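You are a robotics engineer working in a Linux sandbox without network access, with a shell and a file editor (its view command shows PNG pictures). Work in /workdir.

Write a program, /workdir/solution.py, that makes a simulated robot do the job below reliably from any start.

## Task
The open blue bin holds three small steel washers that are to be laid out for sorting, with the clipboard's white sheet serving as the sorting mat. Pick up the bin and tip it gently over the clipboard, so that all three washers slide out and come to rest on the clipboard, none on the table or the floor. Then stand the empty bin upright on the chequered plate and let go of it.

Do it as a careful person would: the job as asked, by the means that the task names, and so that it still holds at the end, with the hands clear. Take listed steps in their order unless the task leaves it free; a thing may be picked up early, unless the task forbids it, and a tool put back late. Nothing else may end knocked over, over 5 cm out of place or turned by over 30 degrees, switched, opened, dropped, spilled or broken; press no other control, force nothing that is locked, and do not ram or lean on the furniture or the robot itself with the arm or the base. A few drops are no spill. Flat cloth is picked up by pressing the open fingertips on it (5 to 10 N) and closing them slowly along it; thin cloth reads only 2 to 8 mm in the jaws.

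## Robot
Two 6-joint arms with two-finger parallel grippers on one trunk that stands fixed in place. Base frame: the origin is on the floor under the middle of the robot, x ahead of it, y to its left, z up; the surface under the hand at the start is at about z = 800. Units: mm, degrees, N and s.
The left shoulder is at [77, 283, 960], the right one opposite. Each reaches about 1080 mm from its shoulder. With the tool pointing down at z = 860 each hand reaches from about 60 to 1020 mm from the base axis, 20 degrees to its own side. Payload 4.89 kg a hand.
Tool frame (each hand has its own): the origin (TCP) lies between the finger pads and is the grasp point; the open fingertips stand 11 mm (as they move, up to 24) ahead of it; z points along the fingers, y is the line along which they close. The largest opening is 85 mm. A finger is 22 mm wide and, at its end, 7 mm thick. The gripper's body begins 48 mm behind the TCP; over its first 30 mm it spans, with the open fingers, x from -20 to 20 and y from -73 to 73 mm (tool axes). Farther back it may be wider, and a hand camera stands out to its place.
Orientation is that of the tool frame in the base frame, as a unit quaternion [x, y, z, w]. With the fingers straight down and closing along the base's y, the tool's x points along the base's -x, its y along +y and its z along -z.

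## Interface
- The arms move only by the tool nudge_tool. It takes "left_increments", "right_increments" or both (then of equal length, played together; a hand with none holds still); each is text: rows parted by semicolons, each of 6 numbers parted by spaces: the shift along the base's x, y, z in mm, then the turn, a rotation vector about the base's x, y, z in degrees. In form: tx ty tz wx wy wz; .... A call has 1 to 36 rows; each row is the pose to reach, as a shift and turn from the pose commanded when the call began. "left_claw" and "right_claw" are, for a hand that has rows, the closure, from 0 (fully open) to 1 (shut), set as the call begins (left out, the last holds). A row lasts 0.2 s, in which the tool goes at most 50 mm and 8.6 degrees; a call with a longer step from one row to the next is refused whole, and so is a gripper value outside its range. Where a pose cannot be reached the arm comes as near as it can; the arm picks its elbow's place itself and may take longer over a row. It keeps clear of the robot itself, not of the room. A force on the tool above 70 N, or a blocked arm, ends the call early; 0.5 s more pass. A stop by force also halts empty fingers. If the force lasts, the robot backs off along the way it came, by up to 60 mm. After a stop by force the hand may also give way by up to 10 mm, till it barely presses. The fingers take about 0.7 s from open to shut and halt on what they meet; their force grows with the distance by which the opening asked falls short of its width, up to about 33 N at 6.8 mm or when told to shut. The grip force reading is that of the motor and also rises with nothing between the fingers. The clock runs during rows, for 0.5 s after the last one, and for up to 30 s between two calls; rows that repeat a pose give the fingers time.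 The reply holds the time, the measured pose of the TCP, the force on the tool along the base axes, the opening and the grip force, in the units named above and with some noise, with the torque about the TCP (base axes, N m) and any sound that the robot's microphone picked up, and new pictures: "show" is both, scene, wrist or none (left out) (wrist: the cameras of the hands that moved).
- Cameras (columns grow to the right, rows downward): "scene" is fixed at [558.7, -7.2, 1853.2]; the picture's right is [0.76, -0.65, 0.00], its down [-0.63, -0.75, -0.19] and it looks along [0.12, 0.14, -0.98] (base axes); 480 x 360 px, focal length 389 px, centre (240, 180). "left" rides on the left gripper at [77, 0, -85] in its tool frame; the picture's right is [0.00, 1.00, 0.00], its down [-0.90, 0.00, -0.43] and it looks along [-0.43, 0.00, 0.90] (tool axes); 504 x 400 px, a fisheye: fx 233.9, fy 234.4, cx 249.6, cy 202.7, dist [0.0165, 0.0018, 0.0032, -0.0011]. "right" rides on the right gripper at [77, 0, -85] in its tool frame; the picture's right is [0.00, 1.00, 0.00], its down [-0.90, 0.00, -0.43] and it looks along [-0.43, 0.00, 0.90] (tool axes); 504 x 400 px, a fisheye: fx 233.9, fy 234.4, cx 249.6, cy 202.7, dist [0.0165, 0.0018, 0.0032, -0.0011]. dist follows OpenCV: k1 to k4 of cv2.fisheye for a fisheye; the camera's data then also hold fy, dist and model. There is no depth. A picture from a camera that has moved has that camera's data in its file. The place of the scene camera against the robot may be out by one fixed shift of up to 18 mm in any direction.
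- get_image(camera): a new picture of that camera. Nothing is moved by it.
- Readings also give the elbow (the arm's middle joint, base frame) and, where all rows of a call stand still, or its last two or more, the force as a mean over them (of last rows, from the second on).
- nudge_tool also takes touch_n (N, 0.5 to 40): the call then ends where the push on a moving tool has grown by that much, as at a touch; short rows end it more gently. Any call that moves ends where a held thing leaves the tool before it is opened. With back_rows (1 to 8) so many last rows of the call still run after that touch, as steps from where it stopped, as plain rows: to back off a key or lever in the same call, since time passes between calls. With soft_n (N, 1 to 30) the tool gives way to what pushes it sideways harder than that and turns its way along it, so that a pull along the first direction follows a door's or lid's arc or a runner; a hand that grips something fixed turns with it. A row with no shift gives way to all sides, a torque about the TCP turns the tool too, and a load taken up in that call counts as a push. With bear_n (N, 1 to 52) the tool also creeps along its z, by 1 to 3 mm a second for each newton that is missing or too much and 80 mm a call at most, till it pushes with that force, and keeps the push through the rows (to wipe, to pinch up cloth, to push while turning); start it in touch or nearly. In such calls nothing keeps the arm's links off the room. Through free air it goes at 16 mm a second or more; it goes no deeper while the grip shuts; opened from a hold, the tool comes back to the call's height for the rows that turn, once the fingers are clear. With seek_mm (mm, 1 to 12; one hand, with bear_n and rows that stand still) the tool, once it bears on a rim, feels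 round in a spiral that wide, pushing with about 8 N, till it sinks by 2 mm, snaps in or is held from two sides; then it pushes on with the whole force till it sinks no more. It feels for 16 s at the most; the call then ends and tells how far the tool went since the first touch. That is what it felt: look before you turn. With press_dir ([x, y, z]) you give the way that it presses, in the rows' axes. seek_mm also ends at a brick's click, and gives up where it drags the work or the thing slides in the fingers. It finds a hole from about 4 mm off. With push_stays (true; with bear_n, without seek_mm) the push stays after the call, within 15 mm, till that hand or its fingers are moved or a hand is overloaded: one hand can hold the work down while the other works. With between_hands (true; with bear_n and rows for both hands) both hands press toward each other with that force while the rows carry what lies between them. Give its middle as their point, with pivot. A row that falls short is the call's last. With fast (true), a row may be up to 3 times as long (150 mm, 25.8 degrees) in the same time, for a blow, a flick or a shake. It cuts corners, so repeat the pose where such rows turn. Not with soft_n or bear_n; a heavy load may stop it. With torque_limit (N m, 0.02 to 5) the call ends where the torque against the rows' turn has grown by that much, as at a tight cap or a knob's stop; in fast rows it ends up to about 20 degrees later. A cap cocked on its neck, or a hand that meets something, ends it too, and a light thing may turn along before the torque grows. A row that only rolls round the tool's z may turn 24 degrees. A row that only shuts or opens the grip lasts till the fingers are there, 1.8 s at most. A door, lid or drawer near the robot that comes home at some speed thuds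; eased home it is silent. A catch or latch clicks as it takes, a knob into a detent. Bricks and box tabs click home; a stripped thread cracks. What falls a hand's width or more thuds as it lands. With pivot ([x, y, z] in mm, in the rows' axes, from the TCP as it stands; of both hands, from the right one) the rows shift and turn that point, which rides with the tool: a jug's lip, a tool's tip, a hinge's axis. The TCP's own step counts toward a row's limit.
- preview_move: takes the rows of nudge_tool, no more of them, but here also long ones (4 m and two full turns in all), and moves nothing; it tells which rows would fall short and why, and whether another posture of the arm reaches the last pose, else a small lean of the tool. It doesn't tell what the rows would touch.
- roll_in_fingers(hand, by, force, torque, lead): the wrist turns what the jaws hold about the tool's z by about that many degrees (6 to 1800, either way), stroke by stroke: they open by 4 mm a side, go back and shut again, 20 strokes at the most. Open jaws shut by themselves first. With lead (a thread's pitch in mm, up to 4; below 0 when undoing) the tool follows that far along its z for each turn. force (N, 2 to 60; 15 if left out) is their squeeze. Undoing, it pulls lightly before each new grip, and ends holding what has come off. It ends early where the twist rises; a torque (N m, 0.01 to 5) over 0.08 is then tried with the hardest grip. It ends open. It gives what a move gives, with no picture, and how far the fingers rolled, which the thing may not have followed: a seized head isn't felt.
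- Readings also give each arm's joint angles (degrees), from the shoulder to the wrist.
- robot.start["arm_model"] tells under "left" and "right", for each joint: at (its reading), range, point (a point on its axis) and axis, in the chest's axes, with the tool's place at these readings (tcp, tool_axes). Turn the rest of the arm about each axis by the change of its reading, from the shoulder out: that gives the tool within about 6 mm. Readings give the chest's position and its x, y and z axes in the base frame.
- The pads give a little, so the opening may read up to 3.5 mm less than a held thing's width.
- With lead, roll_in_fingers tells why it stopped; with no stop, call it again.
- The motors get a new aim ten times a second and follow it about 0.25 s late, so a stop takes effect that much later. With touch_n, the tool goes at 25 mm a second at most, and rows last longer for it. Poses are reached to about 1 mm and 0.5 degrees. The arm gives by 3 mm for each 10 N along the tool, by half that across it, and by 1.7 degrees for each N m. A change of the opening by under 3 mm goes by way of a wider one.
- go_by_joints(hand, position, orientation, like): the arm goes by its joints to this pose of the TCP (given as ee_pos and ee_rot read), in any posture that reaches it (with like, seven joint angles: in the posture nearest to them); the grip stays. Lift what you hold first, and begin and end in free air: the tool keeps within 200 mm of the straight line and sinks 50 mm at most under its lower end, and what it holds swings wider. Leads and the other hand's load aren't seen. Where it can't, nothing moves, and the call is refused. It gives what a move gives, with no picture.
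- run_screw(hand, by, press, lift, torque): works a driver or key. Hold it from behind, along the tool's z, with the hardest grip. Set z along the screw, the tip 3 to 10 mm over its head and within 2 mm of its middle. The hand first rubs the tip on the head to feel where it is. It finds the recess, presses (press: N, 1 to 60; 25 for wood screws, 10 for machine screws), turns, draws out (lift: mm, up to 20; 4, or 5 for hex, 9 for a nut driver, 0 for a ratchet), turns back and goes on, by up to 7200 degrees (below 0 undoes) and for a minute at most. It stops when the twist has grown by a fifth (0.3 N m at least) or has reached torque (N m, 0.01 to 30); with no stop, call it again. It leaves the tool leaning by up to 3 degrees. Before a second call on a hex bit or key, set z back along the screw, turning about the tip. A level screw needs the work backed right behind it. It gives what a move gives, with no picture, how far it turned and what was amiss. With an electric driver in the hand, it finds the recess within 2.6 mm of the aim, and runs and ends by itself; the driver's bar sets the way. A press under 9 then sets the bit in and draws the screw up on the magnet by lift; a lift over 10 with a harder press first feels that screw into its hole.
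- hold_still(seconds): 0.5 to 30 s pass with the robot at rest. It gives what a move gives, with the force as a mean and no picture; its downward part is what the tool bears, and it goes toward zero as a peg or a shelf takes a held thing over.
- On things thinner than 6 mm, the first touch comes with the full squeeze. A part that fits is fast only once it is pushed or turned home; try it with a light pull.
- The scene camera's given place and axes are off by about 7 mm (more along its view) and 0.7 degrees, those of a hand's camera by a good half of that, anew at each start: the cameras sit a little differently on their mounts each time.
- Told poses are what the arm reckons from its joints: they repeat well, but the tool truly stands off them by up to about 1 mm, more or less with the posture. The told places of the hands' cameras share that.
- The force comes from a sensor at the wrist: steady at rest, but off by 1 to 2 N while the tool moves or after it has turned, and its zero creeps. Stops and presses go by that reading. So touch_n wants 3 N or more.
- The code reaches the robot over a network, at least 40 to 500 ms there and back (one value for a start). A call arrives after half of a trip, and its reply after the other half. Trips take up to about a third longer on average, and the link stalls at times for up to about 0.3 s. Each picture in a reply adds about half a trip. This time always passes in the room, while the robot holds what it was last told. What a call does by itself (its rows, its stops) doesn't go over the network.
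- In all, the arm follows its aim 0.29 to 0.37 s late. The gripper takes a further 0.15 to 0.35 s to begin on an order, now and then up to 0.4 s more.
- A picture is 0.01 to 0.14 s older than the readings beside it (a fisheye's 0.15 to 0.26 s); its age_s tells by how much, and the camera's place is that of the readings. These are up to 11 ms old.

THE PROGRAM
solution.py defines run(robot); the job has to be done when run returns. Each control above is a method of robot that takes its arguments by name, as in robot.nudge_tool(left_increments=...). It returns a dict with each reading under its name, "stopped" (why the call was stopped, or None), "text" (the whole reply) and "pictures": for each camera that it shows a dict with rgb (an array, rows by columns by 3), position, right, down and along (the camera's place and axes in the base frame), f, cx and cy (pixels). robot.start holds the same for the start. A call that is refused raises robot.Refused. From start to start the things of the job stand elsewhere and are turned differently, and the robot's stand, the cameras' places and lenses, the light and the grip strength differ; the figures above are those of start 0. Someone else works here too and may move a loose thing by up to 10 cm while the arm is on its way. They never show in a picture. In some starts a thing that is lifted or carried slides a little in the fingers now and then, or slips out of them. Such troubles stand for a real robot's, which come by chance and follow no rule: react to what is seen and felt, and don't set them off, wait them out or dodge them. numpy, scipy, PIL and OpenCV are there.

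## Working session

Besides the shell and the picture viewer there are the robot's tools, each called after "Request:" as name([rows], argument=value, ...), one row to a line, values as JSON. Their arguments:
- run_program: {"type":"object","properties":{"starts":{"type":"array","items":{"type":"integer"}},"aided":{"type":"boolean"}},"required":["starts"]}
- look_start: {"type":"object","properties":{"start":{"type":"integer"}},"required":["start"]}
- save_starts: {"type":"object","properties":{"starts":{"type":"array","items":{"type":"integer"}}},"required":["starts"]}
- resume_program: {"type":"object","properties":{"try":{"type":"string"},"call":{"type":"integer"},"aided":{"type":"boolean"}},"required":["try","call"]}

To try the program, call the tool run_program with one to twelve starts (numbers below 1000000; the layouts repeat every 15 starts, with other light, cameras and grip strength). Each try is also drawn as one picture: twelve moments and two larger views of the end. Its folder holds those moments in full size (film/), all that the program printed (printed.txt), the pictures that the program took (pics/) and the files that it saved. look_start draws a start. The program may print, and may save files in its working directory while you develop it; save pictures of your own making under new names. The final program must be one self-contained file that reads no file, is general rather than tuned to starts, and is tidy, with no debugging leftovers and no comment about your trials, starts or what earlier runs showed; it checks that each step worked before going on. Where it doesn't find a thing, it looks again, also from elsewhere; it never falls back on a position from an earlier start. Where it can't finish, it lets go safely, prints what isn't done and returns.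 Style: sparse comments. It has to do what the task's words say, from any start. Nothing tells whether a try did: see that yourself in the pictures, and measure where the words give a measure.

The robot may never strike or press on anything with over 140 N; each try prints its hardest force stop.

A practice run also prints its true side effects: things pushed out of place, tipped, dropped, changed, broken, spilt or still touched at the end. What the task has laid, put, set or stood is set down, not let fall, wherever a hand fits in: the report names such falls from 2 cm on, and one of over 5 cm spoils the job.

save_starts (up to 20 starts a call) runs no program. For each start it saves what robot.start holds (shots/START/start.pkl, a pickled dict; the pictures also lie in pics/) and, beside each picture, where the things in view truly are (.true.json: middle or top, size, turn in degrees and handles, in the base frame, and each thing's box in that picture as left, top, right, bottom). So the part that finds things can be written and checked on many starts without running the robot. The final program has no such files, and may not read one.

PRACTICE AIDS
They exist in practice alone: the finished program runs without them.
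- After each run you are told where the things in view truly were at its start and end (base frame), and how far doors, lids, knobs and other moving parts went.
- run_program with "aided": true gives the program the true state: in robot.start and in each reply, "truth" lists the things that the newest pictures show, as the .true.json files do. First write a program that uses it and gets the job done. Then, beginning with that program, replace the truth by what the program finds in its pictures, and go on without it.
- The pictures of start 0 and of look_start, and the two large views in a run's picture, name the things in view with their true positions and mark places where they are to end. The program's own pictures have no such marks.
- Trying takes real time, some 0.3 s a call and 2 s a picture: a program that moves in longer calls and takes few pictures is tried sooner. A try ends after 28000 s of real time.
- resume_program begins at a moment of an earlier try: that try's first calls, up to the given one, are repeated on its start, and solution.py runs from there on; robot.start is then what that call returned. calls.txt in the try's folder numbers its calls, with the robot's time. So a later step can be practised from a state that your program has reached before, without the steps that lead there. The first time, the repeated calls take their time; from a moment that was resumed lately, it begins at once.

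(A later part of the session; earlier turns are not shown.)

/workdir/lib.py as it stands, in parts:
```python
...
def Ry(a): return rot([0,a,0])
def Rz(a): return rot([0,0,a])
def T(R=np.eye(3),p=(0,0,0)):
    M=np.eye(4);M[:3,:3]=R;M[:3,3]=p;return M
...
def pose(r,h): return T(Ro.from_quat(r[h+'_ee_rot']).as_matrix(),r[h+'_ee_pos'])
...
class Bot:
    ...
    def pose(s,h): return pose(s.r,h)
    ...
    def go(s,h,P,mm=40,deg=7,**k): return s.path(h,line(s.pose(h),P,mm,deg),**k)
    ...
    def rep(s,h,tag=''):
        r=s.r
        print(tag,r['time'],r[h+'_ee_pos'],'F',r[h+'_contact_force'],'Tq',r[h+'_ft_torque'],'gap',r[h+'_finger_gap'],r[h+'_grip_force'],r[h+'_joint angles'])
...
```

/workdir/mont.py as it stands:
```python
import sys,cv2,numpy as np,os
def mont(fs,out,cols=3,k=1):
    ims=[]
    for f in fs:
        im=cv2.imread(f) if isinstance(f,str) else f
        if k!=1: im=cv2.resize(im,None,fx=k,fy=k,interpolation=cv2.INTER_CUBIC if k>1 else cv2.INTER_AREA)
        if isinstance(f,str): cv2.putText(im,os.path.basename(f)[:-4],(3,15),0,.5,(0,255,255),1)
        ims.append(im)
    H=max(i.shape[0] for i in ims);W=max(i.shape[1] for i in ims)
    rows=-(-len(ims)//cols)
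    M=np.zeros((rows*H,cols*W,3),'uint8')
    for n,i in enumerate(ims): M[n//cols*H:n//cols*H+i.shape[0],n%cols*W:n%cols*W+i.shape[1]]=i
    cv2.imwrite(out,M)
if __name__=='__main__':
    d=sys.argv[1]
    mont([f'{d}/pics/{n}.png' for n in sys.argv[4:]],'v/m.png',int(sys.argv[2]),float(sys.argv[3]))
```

View /workdir/v/m.png

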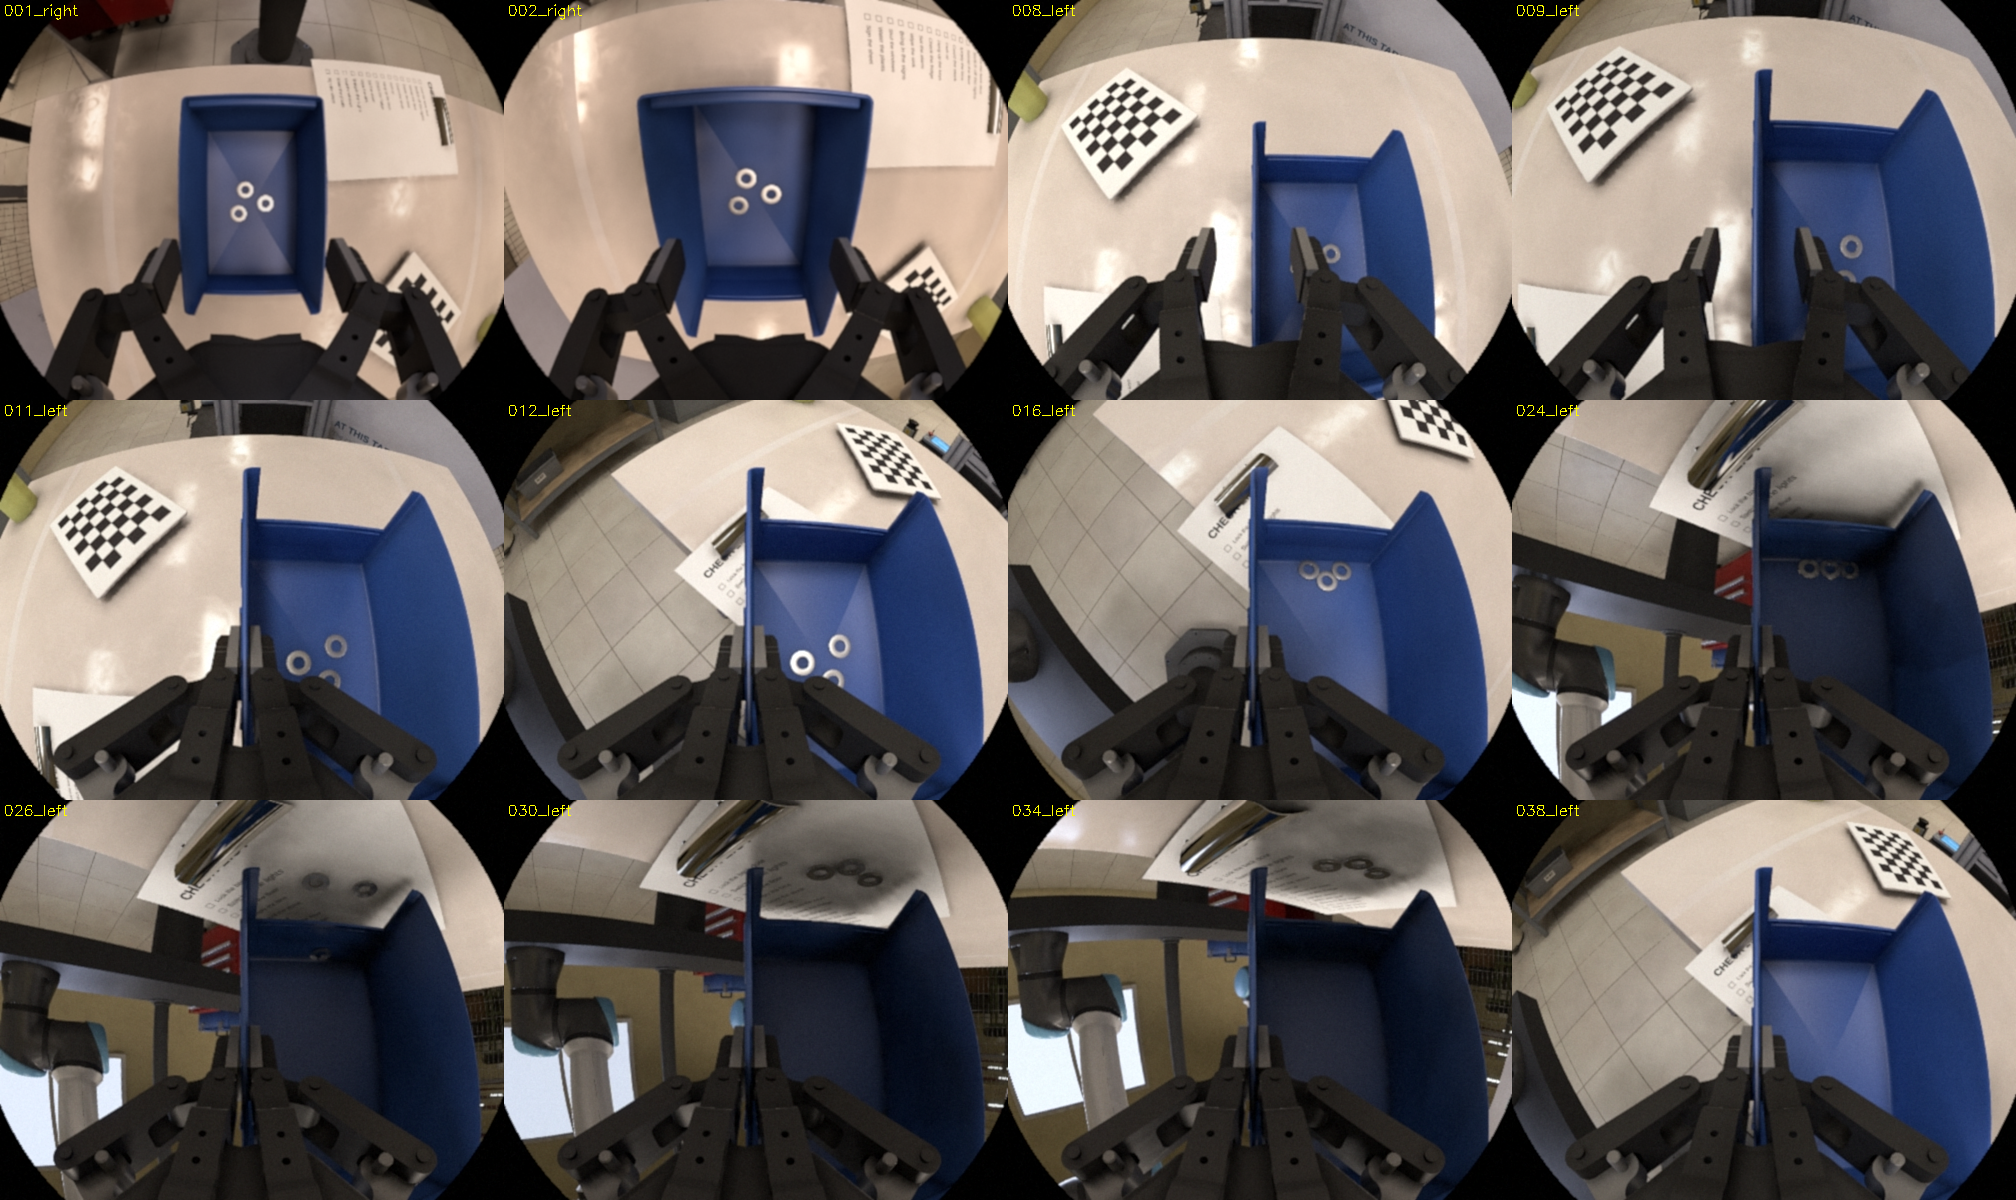

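```bash
cd /workdir; cat > exp2.py <<'E'
def run(robot):
    b=Bot(robot)
    D=np.diag([-1,1,-1.])
    for h,s in [('right',-1),('left',1)]:
        p=b.pose(h)[:3,3]
        b.go(h,T(D,[p[0],p[1],1230]))
        b.go(h,T(Rz(s*60)@Ry(-50)@D,[520,s*300,1330]),show='wrist');b.rep(h)
        b.go(h,T(Rz(-s*10)@Ry(-40)@D,[480,s*300,1330]),show='wrist');b.rep(h)
        b.go(h,T(Ry(50)@D,[450,s*260,1230]),show='wrist');b.rep(h)
        b.go(h,T(D,[350,s*330,1230]),show='both');b.rep(h)
    print([t for t in b.r['truth'] if 'washer' not in t['name']])
E
cat lib.py exp2.py > solution.py
```

```text
(no output)
```

Request:
run_program(starts=[11,12], aided=true)

```text
start 11: the program ran to its end; ended at 29 s after 10 calls; force stops 0; side effects: none; picture: runs/004_start11/film.png
truly, at the start (base frame, mm): parts bin middle [780.0, -9.0, 862.0], turned 90.0 degrees; clipboard middle [693.0, 473.0, 809.0], turned 41.0 degrees; washer middle [795.0, -29.0, 805.0], turned -90.0 degrees; washer middle [780.0, 11.0, 805.0], turned -90.0 degrees; washer middle [760.0, -19.0, 805.0], turned -90.0 degrees; chequered calibration plate middle [1073.0, 341.0, 810.0], turned 88.0 degrees
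truly, at the end (base frame, mm): parts bin middle [780.0, -9.0, 862.0], turned 90.0 degrees; clipboard middle [693.0, 473.0, 809.0], turned 41.0 degrees; washer middle [795.0, -29.0, 805.0], turned -90.0 degrees; washer middle [780.0, 11.0, 805.0], turned -90.0 degrees; washer middle [760.0, -19.0, 805.0], turned -90.0 degrees; chequered calibration plate middle [1073.0, 341.0, 810.0], turned 88.0 degrees
truly, parts that move: camera swivel turns from -75 (shut) to 30 (open) degrees: -0 at the start, -0 to -0 on the way, -0 at the end; depth camera turns from 0 (shut) to 35 (open) degrees: 20 at the start, 20 to 20 on the way, 20 at the end; upper clamp knob turns from 0 (shut) to 180 (open) degrees: 0 at the start, 0 to 0 on the way, 0 at the end
 4.6 [519.7, -300.6, 1331.5] F [0.7, 0.4, 1.7] Tq [0.13, 0.28, -0.07] gap 85.0 0.0 [20.5, -5.3, 0.0, 82.9, 88.7, 139.2, 75.5]
 7.8 [479.9, -299.8, 1329.4] F [0.3, 0.6, 1.3] Tq [-0.09, 0.3, -0.08] gap 85.0 0.0 [-9.0, -28.6, 0.0, 100.9, 110.9, 77.9, -15.0]
 11.5 [450.8, -259.7, 1230.2] F [-0.4, -0.5, -1.4] Tq [0.09, 0.0, -0.05] gap 85.0 0.2 [2.5, 19.2, 0.0, 55.9, 25.0, 87.8, 1.8]
 14.1 [349.9, -329.7, 1229.5] F [0.3, 0.2, 0.2] Tq [0.0, 0.06, -0.01] gap 85.0 0.0 [-8.6, -27.0, 0.0, 97.1, 69.5, 90.3, -8.3]
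 19.2 [520.0, 300.2, 1329.1] F [0.4, 3.0, 1.2] Tq [-0.35, 0.03, -0.17] gap 85.0 0.1 [20.4, -5.2, 0.0, 82.9, 88.7, 138.8, 75.4]
 22.4 [480.3, 299.6, 1330.3] F [-0.9, 1.0, 0.7] Tq [-0.01, -0.11, -0.09] gap 85.0 0.1 [-8.9, -28.6, 0.0, 100.9, 111.1, 78.1, -14.8]
 26.0 [449.8, 260.7, 1230.5] F [0.7, -1.1, -0.7] Tq [0.0, 0.21, -0.1] gap 85.0 0.0 [2.5, 19.1, 0.0, 56.0, 25.0, 88.1, 1.7]
 28.7 [350.3, 329.6, 1229.5] F [0.0, 0.0, 0.0] Tq [0.0, 0.0, -0.01] gap 85.0 0.0 [-9.0, -27.2, 0.0, 97.3, 69.8, 89.8, -8.6]
[{'name': 'parts bin', 'centre': [780.0, -9.0, 862.0], 'size': [150.0, 235.0, 125.0], 'yaw': 90.0, 'tilt': 0, 'foot_top_z': [800.0, 925.0], 'handles': [[894.0, -9.0, 865.0]]}, {'name': 'clipboard', 'centre': [693.0, 473.0, 809.0], 'size': [200.0, 280.0, 18.0], 'yaw': 41.0, 'tilt': 0, 'foot_top_z': [800.0, 818.0]}, {'name': 'chequered calibration plate', 'centre': [1073.0, 341.0, 810.0], 'size': [244.0, 184.0, 20.0], 'yaw': 88.0, 'tilt': 0, 'foot_top_z': [800.0, 820.0]}]

start 12: the program ran to its end; ended at 30 s after 10 calls; force stops 0; side effects: none; picture: runs/004_start12/film.png
truly, at the start (base frame, mm): parts bin middle [670.0, 187.0, 862.0], turned -90.0 degrees; clipboard middle [659.0, -232.0, 809.0], turned -115.0 degrees; washer middle [655.0, 207.0, 805.0], turned 90.0 degrees; washer middle [670.0, 167.0, 805.0], turned 90.0 degrees; washer middle [690.0, 197.0, 805.0], turned 90.0 degrees; chequered calibration plate middle [349.0, 22.0, 810.0], turned -89.0 degrees; yellow cylinder middle [330.0, -453.0, 896.0], turned 90.0 degrees
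truly, at the end (base frame, mm): parts bin middle [670.0, 187.0, 862.0], turned -90.0 degrees; clipboard middle [659.0, -232.0, 809.0], turned -115.0 degrees; washer middle [655.0, 207.0, 805.0], turned 90.0 degrees; washer middle [670.0, 167.0, 805.0], turned 90.0 degrees; washer middle [690.0, 197.0, 805.0], turned 90.0 degrees; chequered calibration plate middle [349.0, 22.0, 810.0], turned -89.0 degrees; yellow cylinder middle [330.0, -453.0, 896.0], turned 90.0 degrees
 4.9 [520.2, -299.8, 1330.6] F [0.4, 0.4, -2.4] Tq [-0.26, -0.23, -0.17] gap 85.3 0.0 [20.5, -5.3, 0.0, 83.0, 89.0, 138.9, 75.2]
 8.2 [480.4, -300.0, 1329.5] F [-0.6, 0.7, -0.2] Tq [-0.09, -0.16, -0.15] gap 85.3 0.1 [-8.7, -28.5, 0.0, 101.0, 111.3, 78.5, -14.4]
 11.9 [450.0, -259.7, 1230.1] F [1.0, -0.1, 0.6] Tq [0.01, 0.09, 0.08] gap 85.3 0.0 [2.5, 19.1, 0.0, 56.1, 24.9, 87.8, 1.4]
 14.6 [349.8, -330.1, 1229.3] F [0.3, 0.2, -0.2] Tq [-0.04, 0.04, 0.0] gap 85.3 0.1 [-9.0, -27.3, 0.0, 97.3, 69.8, 90.0, -8.9]
 19.4 [520.6, 299.9, 1330.2] F [-1.6, 2.8, -3.1] Tq [0.04, -0.28, -0.3] gap 85.3 0.0 [20.4, -5.4, 0.0, 83.2, 89.5, 138.8, 75.0]
 22.7 [479.1, 300.1, 1330.4] F [-0.5, -1.3, 0.5] Tq [0.16, 0.02, 0.14] gap 85.3 0.1 [-8.8, -28.8, 0.0, 101.1, 111.3, 78.4, -14.5]
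 26.4 [450.8, 259.6, 1230.0] F [0.6, 1.3, 0.4] Tq [-0.13, -0.01, 0.15] gap 85.3 0.1 [2.5, 19.2, 0.0, 55.9, 25.0, 87.9, 1.5]
 29.2 [349.6, 330.5, 1229.0] F [-0.9, 0.2, 0.5] Tq [-0.03, -0.13, 0.01] gap 85.3 0.1 [-8.8, -27.2, 0.0, 97.3, 69.7, 90.2, -8.7]
[{'name': 'parts bin', 'centre': [670.0, 187.0, 862.0], 'size': [150.0, 235.0, 125.0], 'yaw': -90.0, 'tilt': 0, 'foot_top_z': [800.0, 925.0], 'handles': [[556.0, 187.0, 865.0]]}, {'name': 'clipboard', 'centre': [659.0, -232.0, 809.0], 'size': [200.0, 280.0, 18.0], 'yaw': -115.0, 'tilt': 0, 'foot_top_z': [800.0, 818.0]}, {'name': 'chequered calibration plate', 'centre': [349.0, 22.0, 810.0], 'size': [244.0, 184.0, 20.0], 'yaw': -89.0, 'tilt': 0, 'foot_top_z': [800.0, 820.0]}, {'name': 'yellow cylinder', 'centre': [330.0, -453.0, 896.0], 'size': [87.0, 81.0, 192.0], 'yaw': 90.0, 'tilt': 0, 'foot_top_z': [800.0, 992.0]}]
```

```bash
cd /workdir; python3 -c "
from mont import mont
import glob
fs=[]
for s in [11,12]:
    fs+=[f for f in sorted(glob.glob(f'runs/004_start{s}/pics/*.png')) if '000_' not in f and 'scene' not in f]
mont(fs,'v/m.png',4,0.9)"
```

```text
(no output)
```

View /workdir/v/m.png

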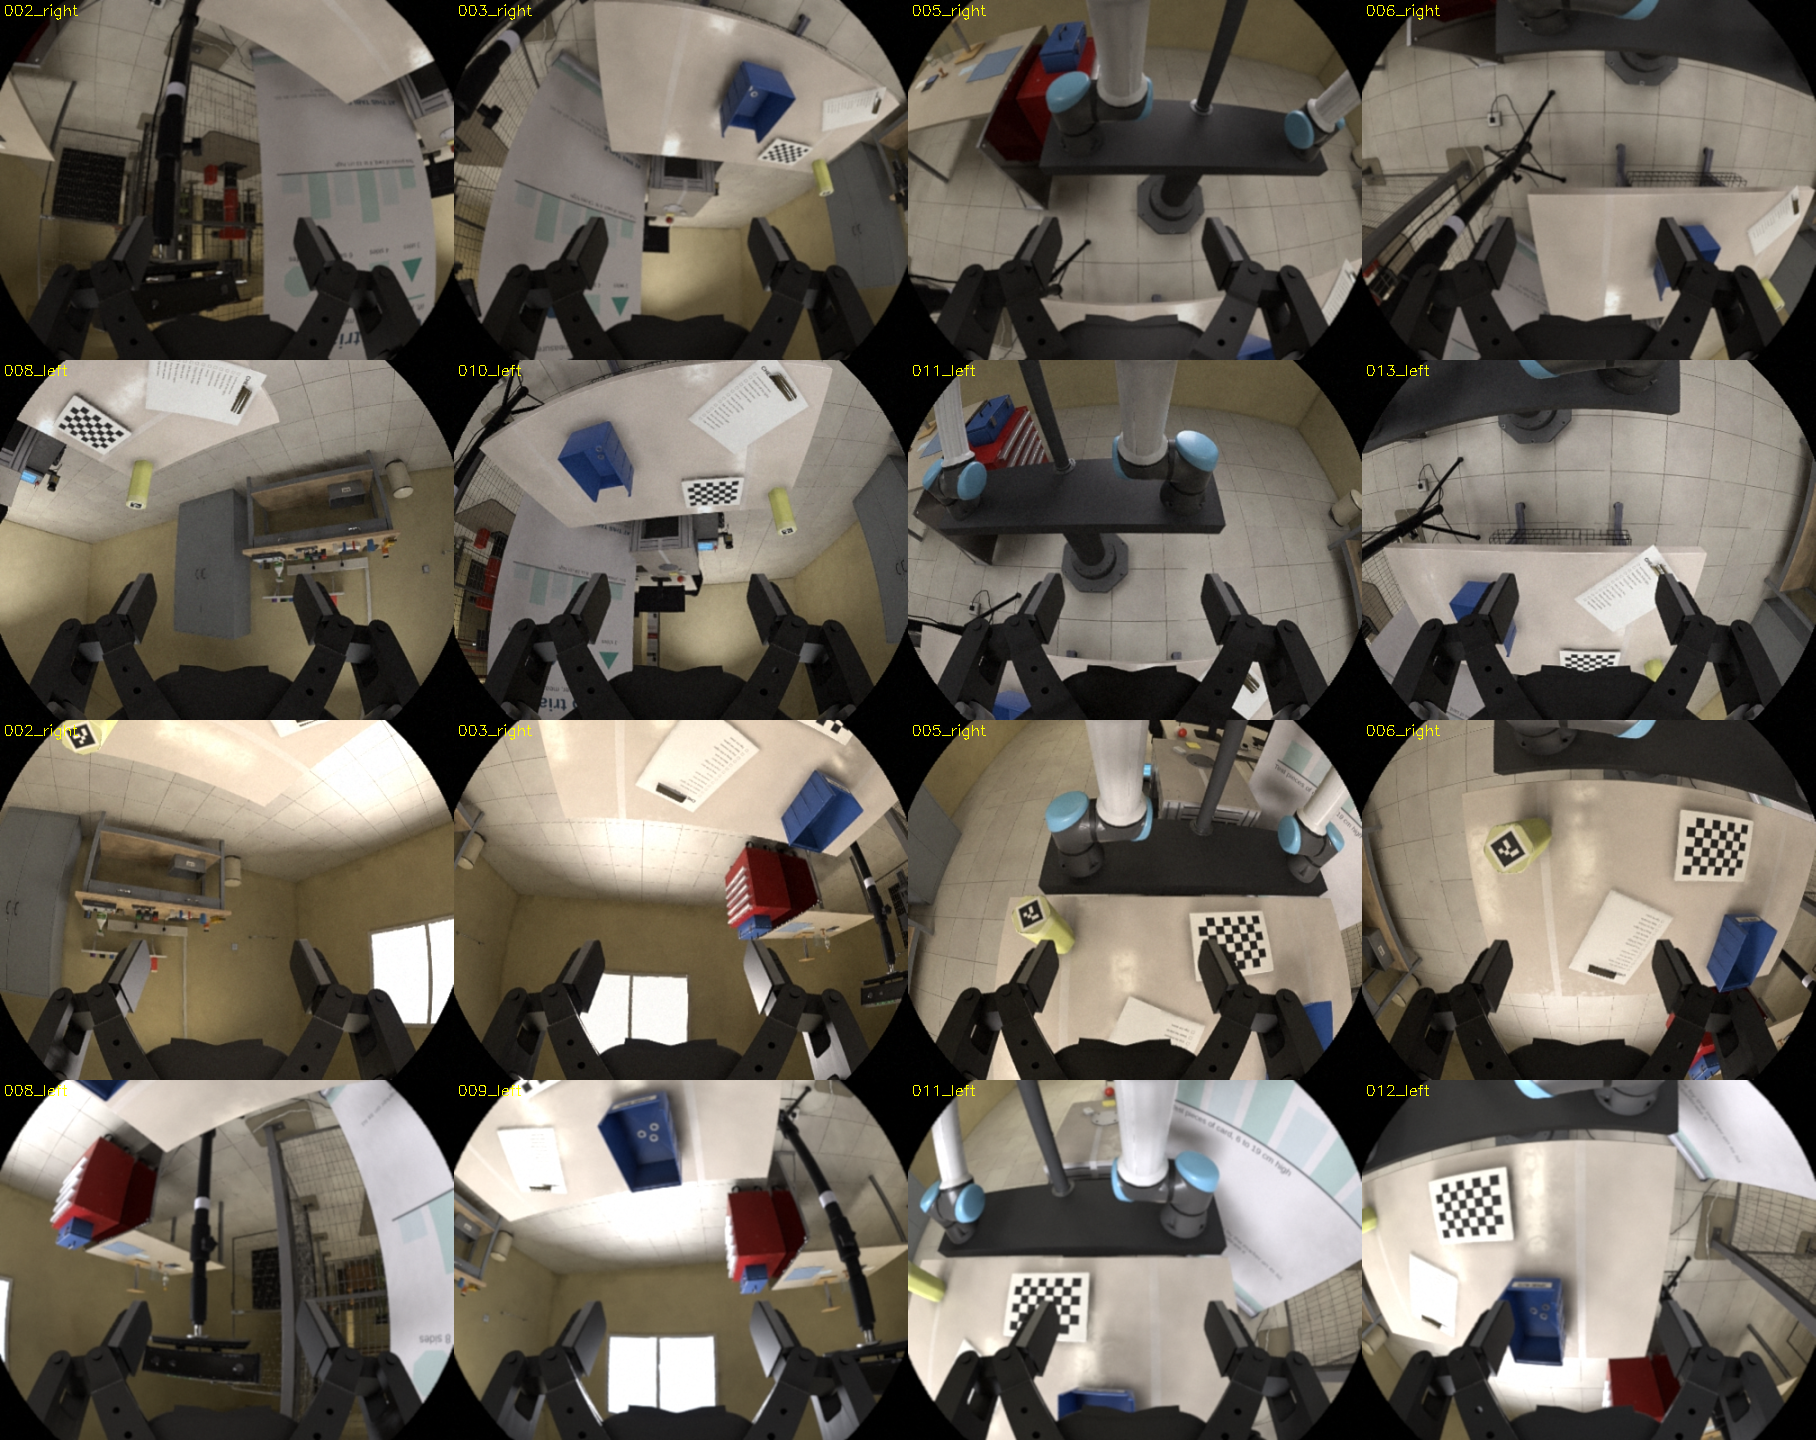

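```bash
cd /workdir; cat > cam.py <<'E'
from lib import *
import glob
def loadpic(f):
    d=json.load(open(f[:-4]+'.json'));d['rgb']=cv2.imread(f)[:,:,::-1].copy();return d
class Cam:
    def __init__(s,p):
        s.rgb=p['rgb'];s.pos=np.array(p['position'],float)
        s.R=Ro.from_matrix(np.array([p['right'],p['down'],p['along']],float).T).as_matrix()
        s.f=np.array([p['f'],p.get('fy',p['f'])]);s.c=np.array([p['cx'],p['cy']])
        s.k=np.array(p['dist']) if p.get('model')=='fisheye' else None
    def proj(s,X):
        v=(np.asarray(X,float)-s.pos)@s.R
        if s.k is None: return v[...,:2]/np.maximum(v[...,2:],1e-6)*s.f+s.c
        r=np.hypot(v[...,0],v[...,1])+1e-9;t=np.arctan2(r,v[...,2]);t2=t*t
        td=t*(1+t2*(s.k[0]+t2*(s.k[1]+t2*(s.k[2]+t2*s.k[3]))))
        return v[...,:2]*(td/r)[...,None]*s.f+s.c
    def ray(s,uv):
        m=(np.asarray(uv,float)-s.c)/s.f
        if s.k is None: v=np.concatenate([m,np.ones_like(m[...,:1])],-1)
        else:
            td=np.linalg.norm(m,axis=-1)+1e-9;t=td.copy()
            for _ in range(5):
                t2=t*t;t=td/(1+t2*(s.k[0]+t2*(s.k[1]+t2*(s.k[2]+t2*s.k[3]))))
            v=np.concatenate([m*(np.sin(t)/td)[...,None],np.cos(t)[...,None]],-1)
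        return (v/np.linalg.norm(v,axis=-1,keepdims=True))@s.R.T
    def onz(s,uv,z):
        d=s.ray(uv);return s.pos+d*((z-s.pos[2])/d[...,2])[...,None]
def tri(obs):
    A=np.zeros((3,3));b=np.zeros(3)
    for c,uv in obs:
        d=c.ray(uv);M=np.eye(3)-np.outer(d,d);A+=M;b+=M@c.pos
    return np.linalg.solve(A,b)
def truth(st):
    o={}
    for c in ['scene','left','right']:
        for t in json.load(open(f'shots/{st}/pics/000_{c}.true.json'))['things']:
            for n,k in [('parts bin','bin'),('clipboard','clip'),('chequered','plate'),('yellow','post'),('clamp knob','knob')]:
                if n in t['name']: o[k]=t
    return o
def start(st): return pickle.load(open(f'shots/{st}/start.pkl','rb'))
E
python3 - <<'E'
from cam import *
def C(s,n): return Cam(loadpic(f'runs/004_start{s}/pics/{n}.png'))
def px(x,y): return np.array([x%453.6,y%360])/0.9
print('band11',tri([(C(11,'002_right'),px(177,90)),(C(11,'003_right'),px(507,42)),(C(11,'006_right'),px(1450,228))]))
print('band12',tri([(C(12,'008_left'),px(203,1205)),(C(12,'009_left'),px(826,1197)),(C(12,'003_right'),px(869,883))]))
print('bar FL',tri([(C(11,'011_left'),px(1225,524)),(C(11,'005_right'),px(1327,168)),(C(11,'013_left'),px(1679,398))]))
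print('bar FR',tri([(C(12,'011_left'),px(938,1248)),(C(12,'005_right'),px(1039,887))]))
print('mast',tri([(C(11,'011_left'),px(1065,465)),(C(11,'005_right'),px(1201,107))]))
print('mast up',C(11,'005_right').ray(px(1228,2)))
# ortho pictures
xs=np.arange(1400,100,-3.);ys=np.arange(900,-900,-3.)
X,Y=np.meshgrid(xs,ys,indexing='ij')
from mont import mont
ims=[]
for st in [0,1,3,11,12,14]:
    c=Cam(start(st)['pictures']['right' if st!=12 else 'left']);uv=c.proj(np.dstack([X,Y,X*0+800])).astype('f4')
    im=cv2.remap(c.rgb[:,:,::-1].copy(),uv[...,0],uv[...,1],1)
    for y in range(-800,900,200): cv2.putText(im,str(y),(int((900-y)/3),425),0,.35,(0,255,255))
    for x in range(200,1400,200): cv2.putText(im,str(x),(0,int((1400-x)/3)),0,.35,(0,255,255))
    ims.append(im)
mont(ims,'v/m.png',3)
E
```

```text
band11 [ 579.69 -686.08  932.83]
band12 [851.92 717.15 942.96]
bar FL [140.34 561.08 790.09]
bar FR [ 149.89 -554.71  792.11]
mast [-104.33    7.27  791.86]
mast up [-0.89  0.39 -0.23]
```

View /workdir/v/m.png

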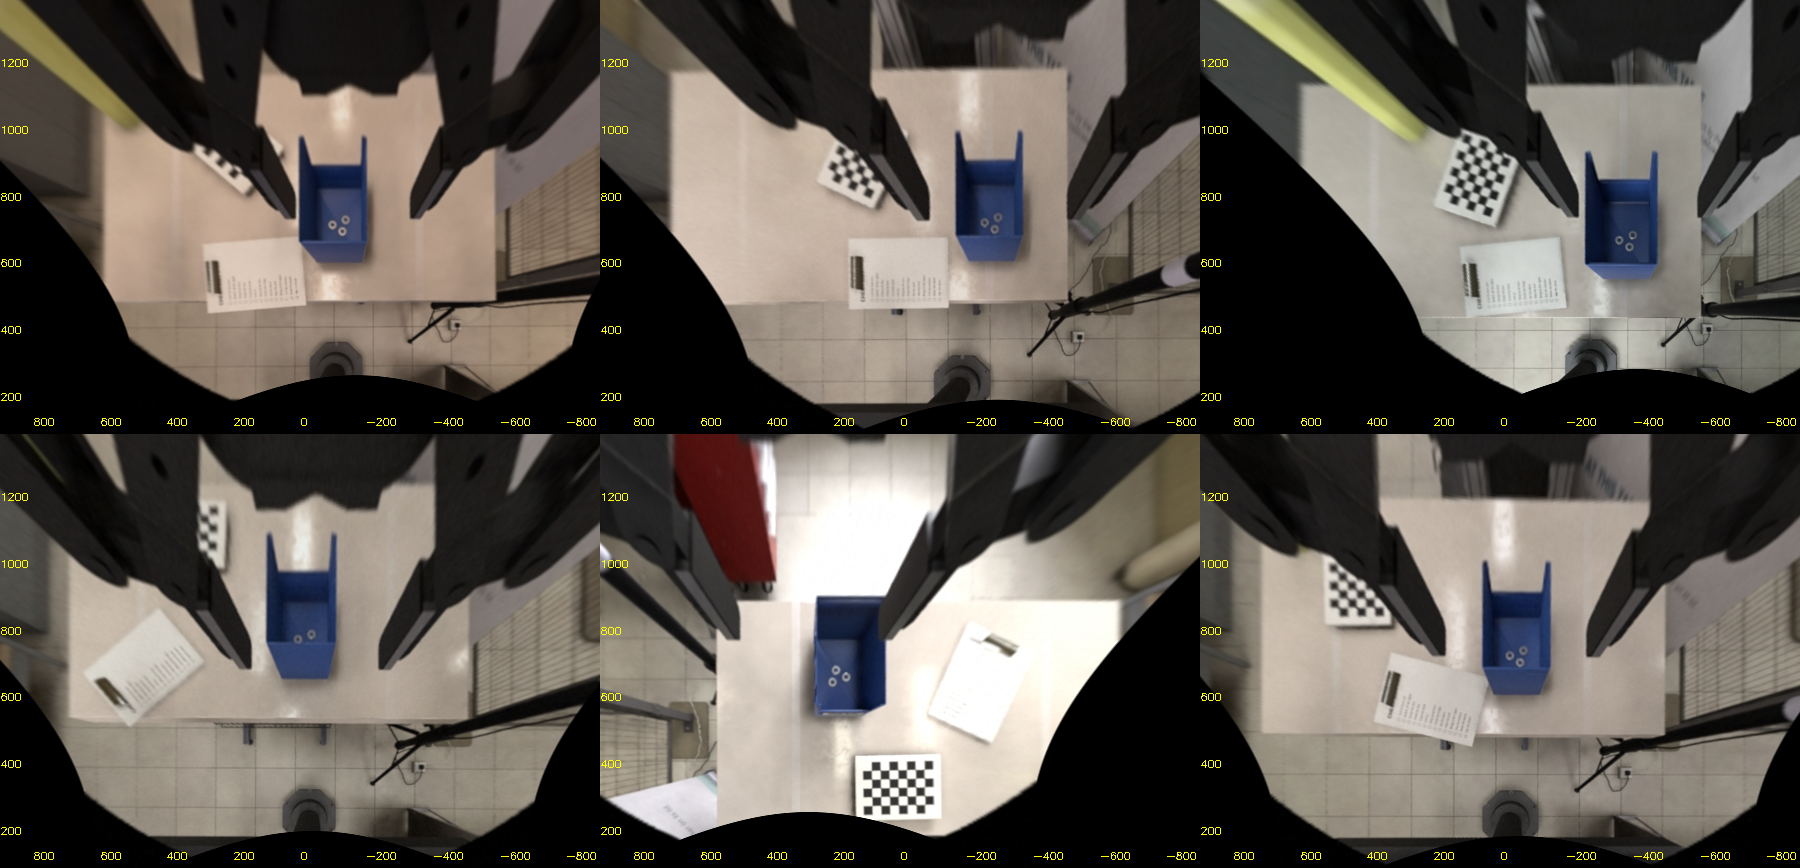

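Request:
save_starts(starts=[15,16,17,18,19,20,21,22,23,24,25,26,27,28,29,30,31,32,33,34])

```text
shots/15: start.pkl, pics/000_scene.true.json, pics/000_right.true.json, pics/000_left.true.json
shots/16: start.pkl, pics/000_scene.true.json, pics/000_right.true.json, pics/000_left.true.json
shots/17: start.pkl, pics/000_scene.true.json, pics/000_right.true.json, pics/000_left.true.json
shots/18: start.pkl, pics/000_scene.true.json, pics/000_right.true.json, pics/000_left.true.json
shots/19: start.pkl, pics/000_scene.true.json, pics/000_right.true.json, pics/000_left.true.json
shots/20: start.pkl, pics/000_scene.true.json, pics/000_right.true.json, pics/000_left.true.json
shots/21: start.pkl, pics/000_scene.true.json, pics/000_right.true.json, pics/000_left.true.json
shots/22: start.pkl, pics/000_scene.true.json, pics/000_right.true.json, pics/000_left.true.json
shots/23: start.pkl, pics/000_scene.true.json, pics/000_right.true.json, pics/000_left.true.json
shots/24: start.pkl, pics/000_scene.true.json, pics/000_right.true.json, pics/000_left.true.json
shots/25: start.pkl, pics/000_scene.true.json, pics/000_right.true.json, pics/000_left.true.json
shots/26: start.pkl, pics/000_scene.true.json, pics/000_right.true.json, pics/000_left.true.json
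shots/27: start.pkl, pics/000_scene.true.json, pics/000_right.true.json, pics/000_left.true.json
shots/28: start.pkl, pics/000_scene.true.json, pics/000_right.true.json, pics/000_left.true.json
shots/29: start.pkl, pics/000_scene.true.json, pics/000_right.true.json, pics/000_left.true.json
shots/30: start.pkl, pics/000_scene.true.json, pics/000_right.true.json, pics/000_left.true.json
shots/31: start.pkl, pics/000_scene.true.json, pics/000_right.true.json, pics/000_left.true.json
shots/32: start.pkl, pics/000_scene.true.json, pics/000_right.true.json, pics/000_left.true.json
shots/33: start.pkl, pics/000_scene.true.json, pics/000_right.true.json, pics/000_left.true.json
shots/34: start.pkl, pics/000_scene.true.json, pics/000_right.true.json, pics/000_left.true.json
```

Request:
save_starts(starts=[35,36,37,38,39,40,41,42,43,44,45,46,47,48,49,50,51,52,53,54])

```text
shots/35: start.pkl, pics/000_scene.true.json, pics/000_right.true.json, pics/000_left.true.json
shots/36: start.pkl, pics/000_scene.true.json, pics/000_right.true.json, pics/000_left.true.json
shots/37: start.pkl, pics/000_scene.true.json, pics/000_right.true.json, pics/000_left.true.json
shots/38: start.pkl, pics/000_scene.true.json, pics/000_right.true.json, pics/000_left.true.json
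shots/39: start.pkl, pics/000_scene.true.json, pics/000_right.true.json, pics/000_left.true.json
shots/40: start.pkl, pics/000_scene.true.json, pics/000_right.true.json, pics/000_left.true.json
shots/41: start.pkl, pics/000_scene.true.json, pics/000_right.true.json, pics/000_left.true.json
shots/42: start.pkl, pics/000_scene.true.json, pics/000_right.true.json, pics/000_left.true.json
shots/43: start.pkl, pics/000_scene.true.json, pics/000_right.true.json, pics/000_left.true.json
shots/44: start.pkl, pics/000_scene.true.json, pics/000_right.true.json, pics/000_left.true.json
shots/45: start.pkl, pics/000_scene.true.json, pics/000_right.true.json, pics/000_left.true.json
shots/46: start.pkl, pics/000_scene.true.json, pics/000_right.true.json, pics/000_left.true.json
shots/47: start.pkl, pics/000_scene.true.json, pics/000_right.true.json, pics/000_left.true.json
shots/48: start.pkl, pics/000_scene.true.json, pics/000_right.true.json, pics/000_left.true.json
shots/49: start.pkl, pics/000_scene.true.json, pics/000_right.true.json, pics/000_left.true.json
shots/50: start.pkl, pics/000_scene.true.json, pics/000_right.true.json, pics/000_left.true.json
shots/51: start.pkl, pics/000_scene.true.json, pics/000_right.true.json, pics/000_left.true.json
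shots/52: start.pkl, pics/000_scene.true.json, pics/000_right.true.json, pics/000_left.true.json
shots/53: start.pkl, pics/000_scene.true.json, pics/000_right.true.json, pics/000_left.true.json
shots/54: start.pkl, pics/000_scene.true.json, pics/000_right.true.json, pics/000_left.true.json
```

Request:
save_starts(starts=[55,56,57,58,59,60,61,62,63,64,65,66,67,68,69,70,71,72,73,74])

```text
shots/55: start.pkl, pics/000_scene.true.json, pics/000_right.true.json, pics/000_left.true.json
shots/56: start.pkl, pics/000_scene.true.json, pics/000_right.true.json, pics/000_left.true.json
shots/57: start.pkl, pics/000_scene.true.json, pics/000_right.true.json, pics/000_left.true.json
shots/58: start.pkl, pics/000_scene.true.json, pics/000_right.true.json, pics/000_left.true.json
shots/59: start.pkl, pics/000_scene.true.json, pics/000_right.true.json, pics/000_left.true.json
shots/60: start.pkl, pics/000_scene.true.json, pics/000_right.true.json, pics/000_left.true.json
shots/61: start.pkl, pics/000_scene.true.json, pics/000_right.true.json, pics/000_left.true.json
shots/62: start.pkl, pics/000_scene.true.json, pics/000_right.true.json, pics/000_left.true.json
shots/63: start.pkl, pics/000_scene.true.json, pics/000_right.true.json, pics/000_left.true.json
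shots/64: start.pkl, pics/000_scene.true.json, pics/000_right.true.json, pics/000_left.true.json
shots/65: start.pkl, pics/000_scene.true.json, pics/000_right.true.json, pics/000_left.true.json
shots/66: start.pkl, pics/000_scene.true.json, pics/000_right.true.json, pics/000_left.true.json
shots/67: start.pkl, pics/000_scene.true.json, pics/000_right.true.json, pics/000_left.true.json
shots/68: start.pkl, pics/000_scene.true.json, pics/000_right.true.json, pics/000_left.true.json
shots/69: start.pkl, pics/000_scene.true.json, pics/000_right.true.json, pics/000_left.true.json
shots/70: start.pkl, pics/000_scene.true.json, pics/000_right.true.json, pics/000_left.true.json
shots/71: start.pkl, pics/000_scene.true.json, pics/000_right.true.json, pics/000_left.true.json
shots/72: start.pkl, pics/000_scene.true.json, pics/000_right.true.json, pics/000_left.true.json
shots/73: start.pkl, pics/000_scene.true.json, pics/000_right.true.json, pics/000_left.true.json
shots/74: start.pkl, pics/000_scene.true.json, pics/000_right.true.json, pics/000_left.true.json
```

```bash
cd /workdir; python3 - <<'E'
from cam import *
from mont import mont
def patch(c,t,z,res=1.,hw=160):
    a=np.arange(-hw,hw,res);U,V=np.meshgrid(a,-a)
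    P=np.dstack([U,V,U*0])@Rz(t['yaw']).T+[*t['centre'][:2],z]
    uv=c.proj(P).astype('f4');return cv2.remap(c.rgb[:,:,::-1].copy(),uv[...,0],uv[...,1],1)
ims=[]
for st,c,k,z in [(0,'left','clip',804),(15,'left','clip',804),(21,'left','clip',804),(6,'left','clip',804),(6,'scene','clip',804),(2,'scene','clip',804),(12,'right','plate',820),(8,'scene','plate',820),(9,'scene','clip',804),(12,'right','clip',804),(11,'left','clip',804),(14,'right','clip',804)]:
    ims.append(patch(Cam(start(st)['pictures'][c]),truth(st)[k],z))
mont(ims,'v/m.png',6)
for st in [0,15,30,45,60,1,16,12,27]:
    t=truth(st);s=start(st);print(st,[(k,v['centre'][:2],v.get('yaw')) for k,v in t.items()],s['right_ee_pos'],s['pictures']['scene']['position'],s['pictures']['left']['f'],s['pictures']['left']['rgb'].shape)
E
```

```text
0 [('bin', [730.0, -119.0], 90.0), ('clip', [579.0, 144.0], 5.0), ('plate', [960.0, 193.0], 49.0)] [535.2, -166.5, 1132.7] [ 558.7   -7.2 1853.2] 233.9 (400, 504, 3)
15 [('bin', [730.0, -119.0], 90.0), ('clip', [579.0, 144.0], 5.0), ('plate', [960.0, 193.0], 49.0)] [549.7, -234.6, 1121.6] [ 594.3 -251.7 1804.8] 233.9 (400, 504, 3)
30 [('bin', [730.0, -119.0], 90.0), ('clip', [579.0, 144.0], 5.0), ('plate', [960.0, 193.0], 49.0)] [462.1, -107.2, 1173.5] [ 674.7   21.  1869.6] 233.9 (400, 504, 3)
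45 [('bin', [730.0, -119.0], 90.0), ('clip', [579.0, 144.0], 5.0), ('plate', [960.0, 193.0], 49.0)] [543.1, -139.4, 1121.0] [ 671.  -113.4 1850.1] 233.9 (400, 504, 3)
60 [('bin', [730.0, -119.0], 90.0), ('clip', [579.0, 144.0], 5.0), ('plate', [960.0, 193.0], 49.0)] [519.0, -211.4, 1203.1] [ 672.4  156.6 1865.8] 233.9 (400, 504, 3)
1 [('bin', [730.0, -271.0], 90.0), ('clip', [581.0, 13.0], 0.0), ('plate', [914.0, 101.0], -26.0), ('knob', [589.0, -645.0], None)] [479.2, -290.5, 1176.5] [ 509.3 -115.2 1824.5] 233.9 (400, 504, 3)
16 [('bin', [730.0, -271.0], 90.0), ('clip', [581.0, 13.0], 0.0), ('plate', [914.0, 101.0], -26.0), ('knob', [589.0, -646.0], None)] [506.8, -239.2, 1165.4] [ 438.5   71.4 1797. ] 233.9 (400, 504, 3)
12 [('bin', [670.0, 187.0], -90.0), ('clip', [659.0, -232.0], -115.0), ('plate', [349.0, 22.0], -89.0), ('post', [330.0, -453.0], 90.0)] [492.5, -266.3, 1193.8] [ 764.    -7.7 1914.1] 233.9 (400, 504, 3)
27 [('bin', [670.0, 187.0], -90.0), ('clip', [659.0, -232.0], -115.0), ('plate', [349.0, 22.0], -89.0), ('post', [330.0, -453.0], 90.0)] [513.9, -223.5, 1113.2] [1192.5  231.7 1542.6] 233.9 (400, 504, 3)
```

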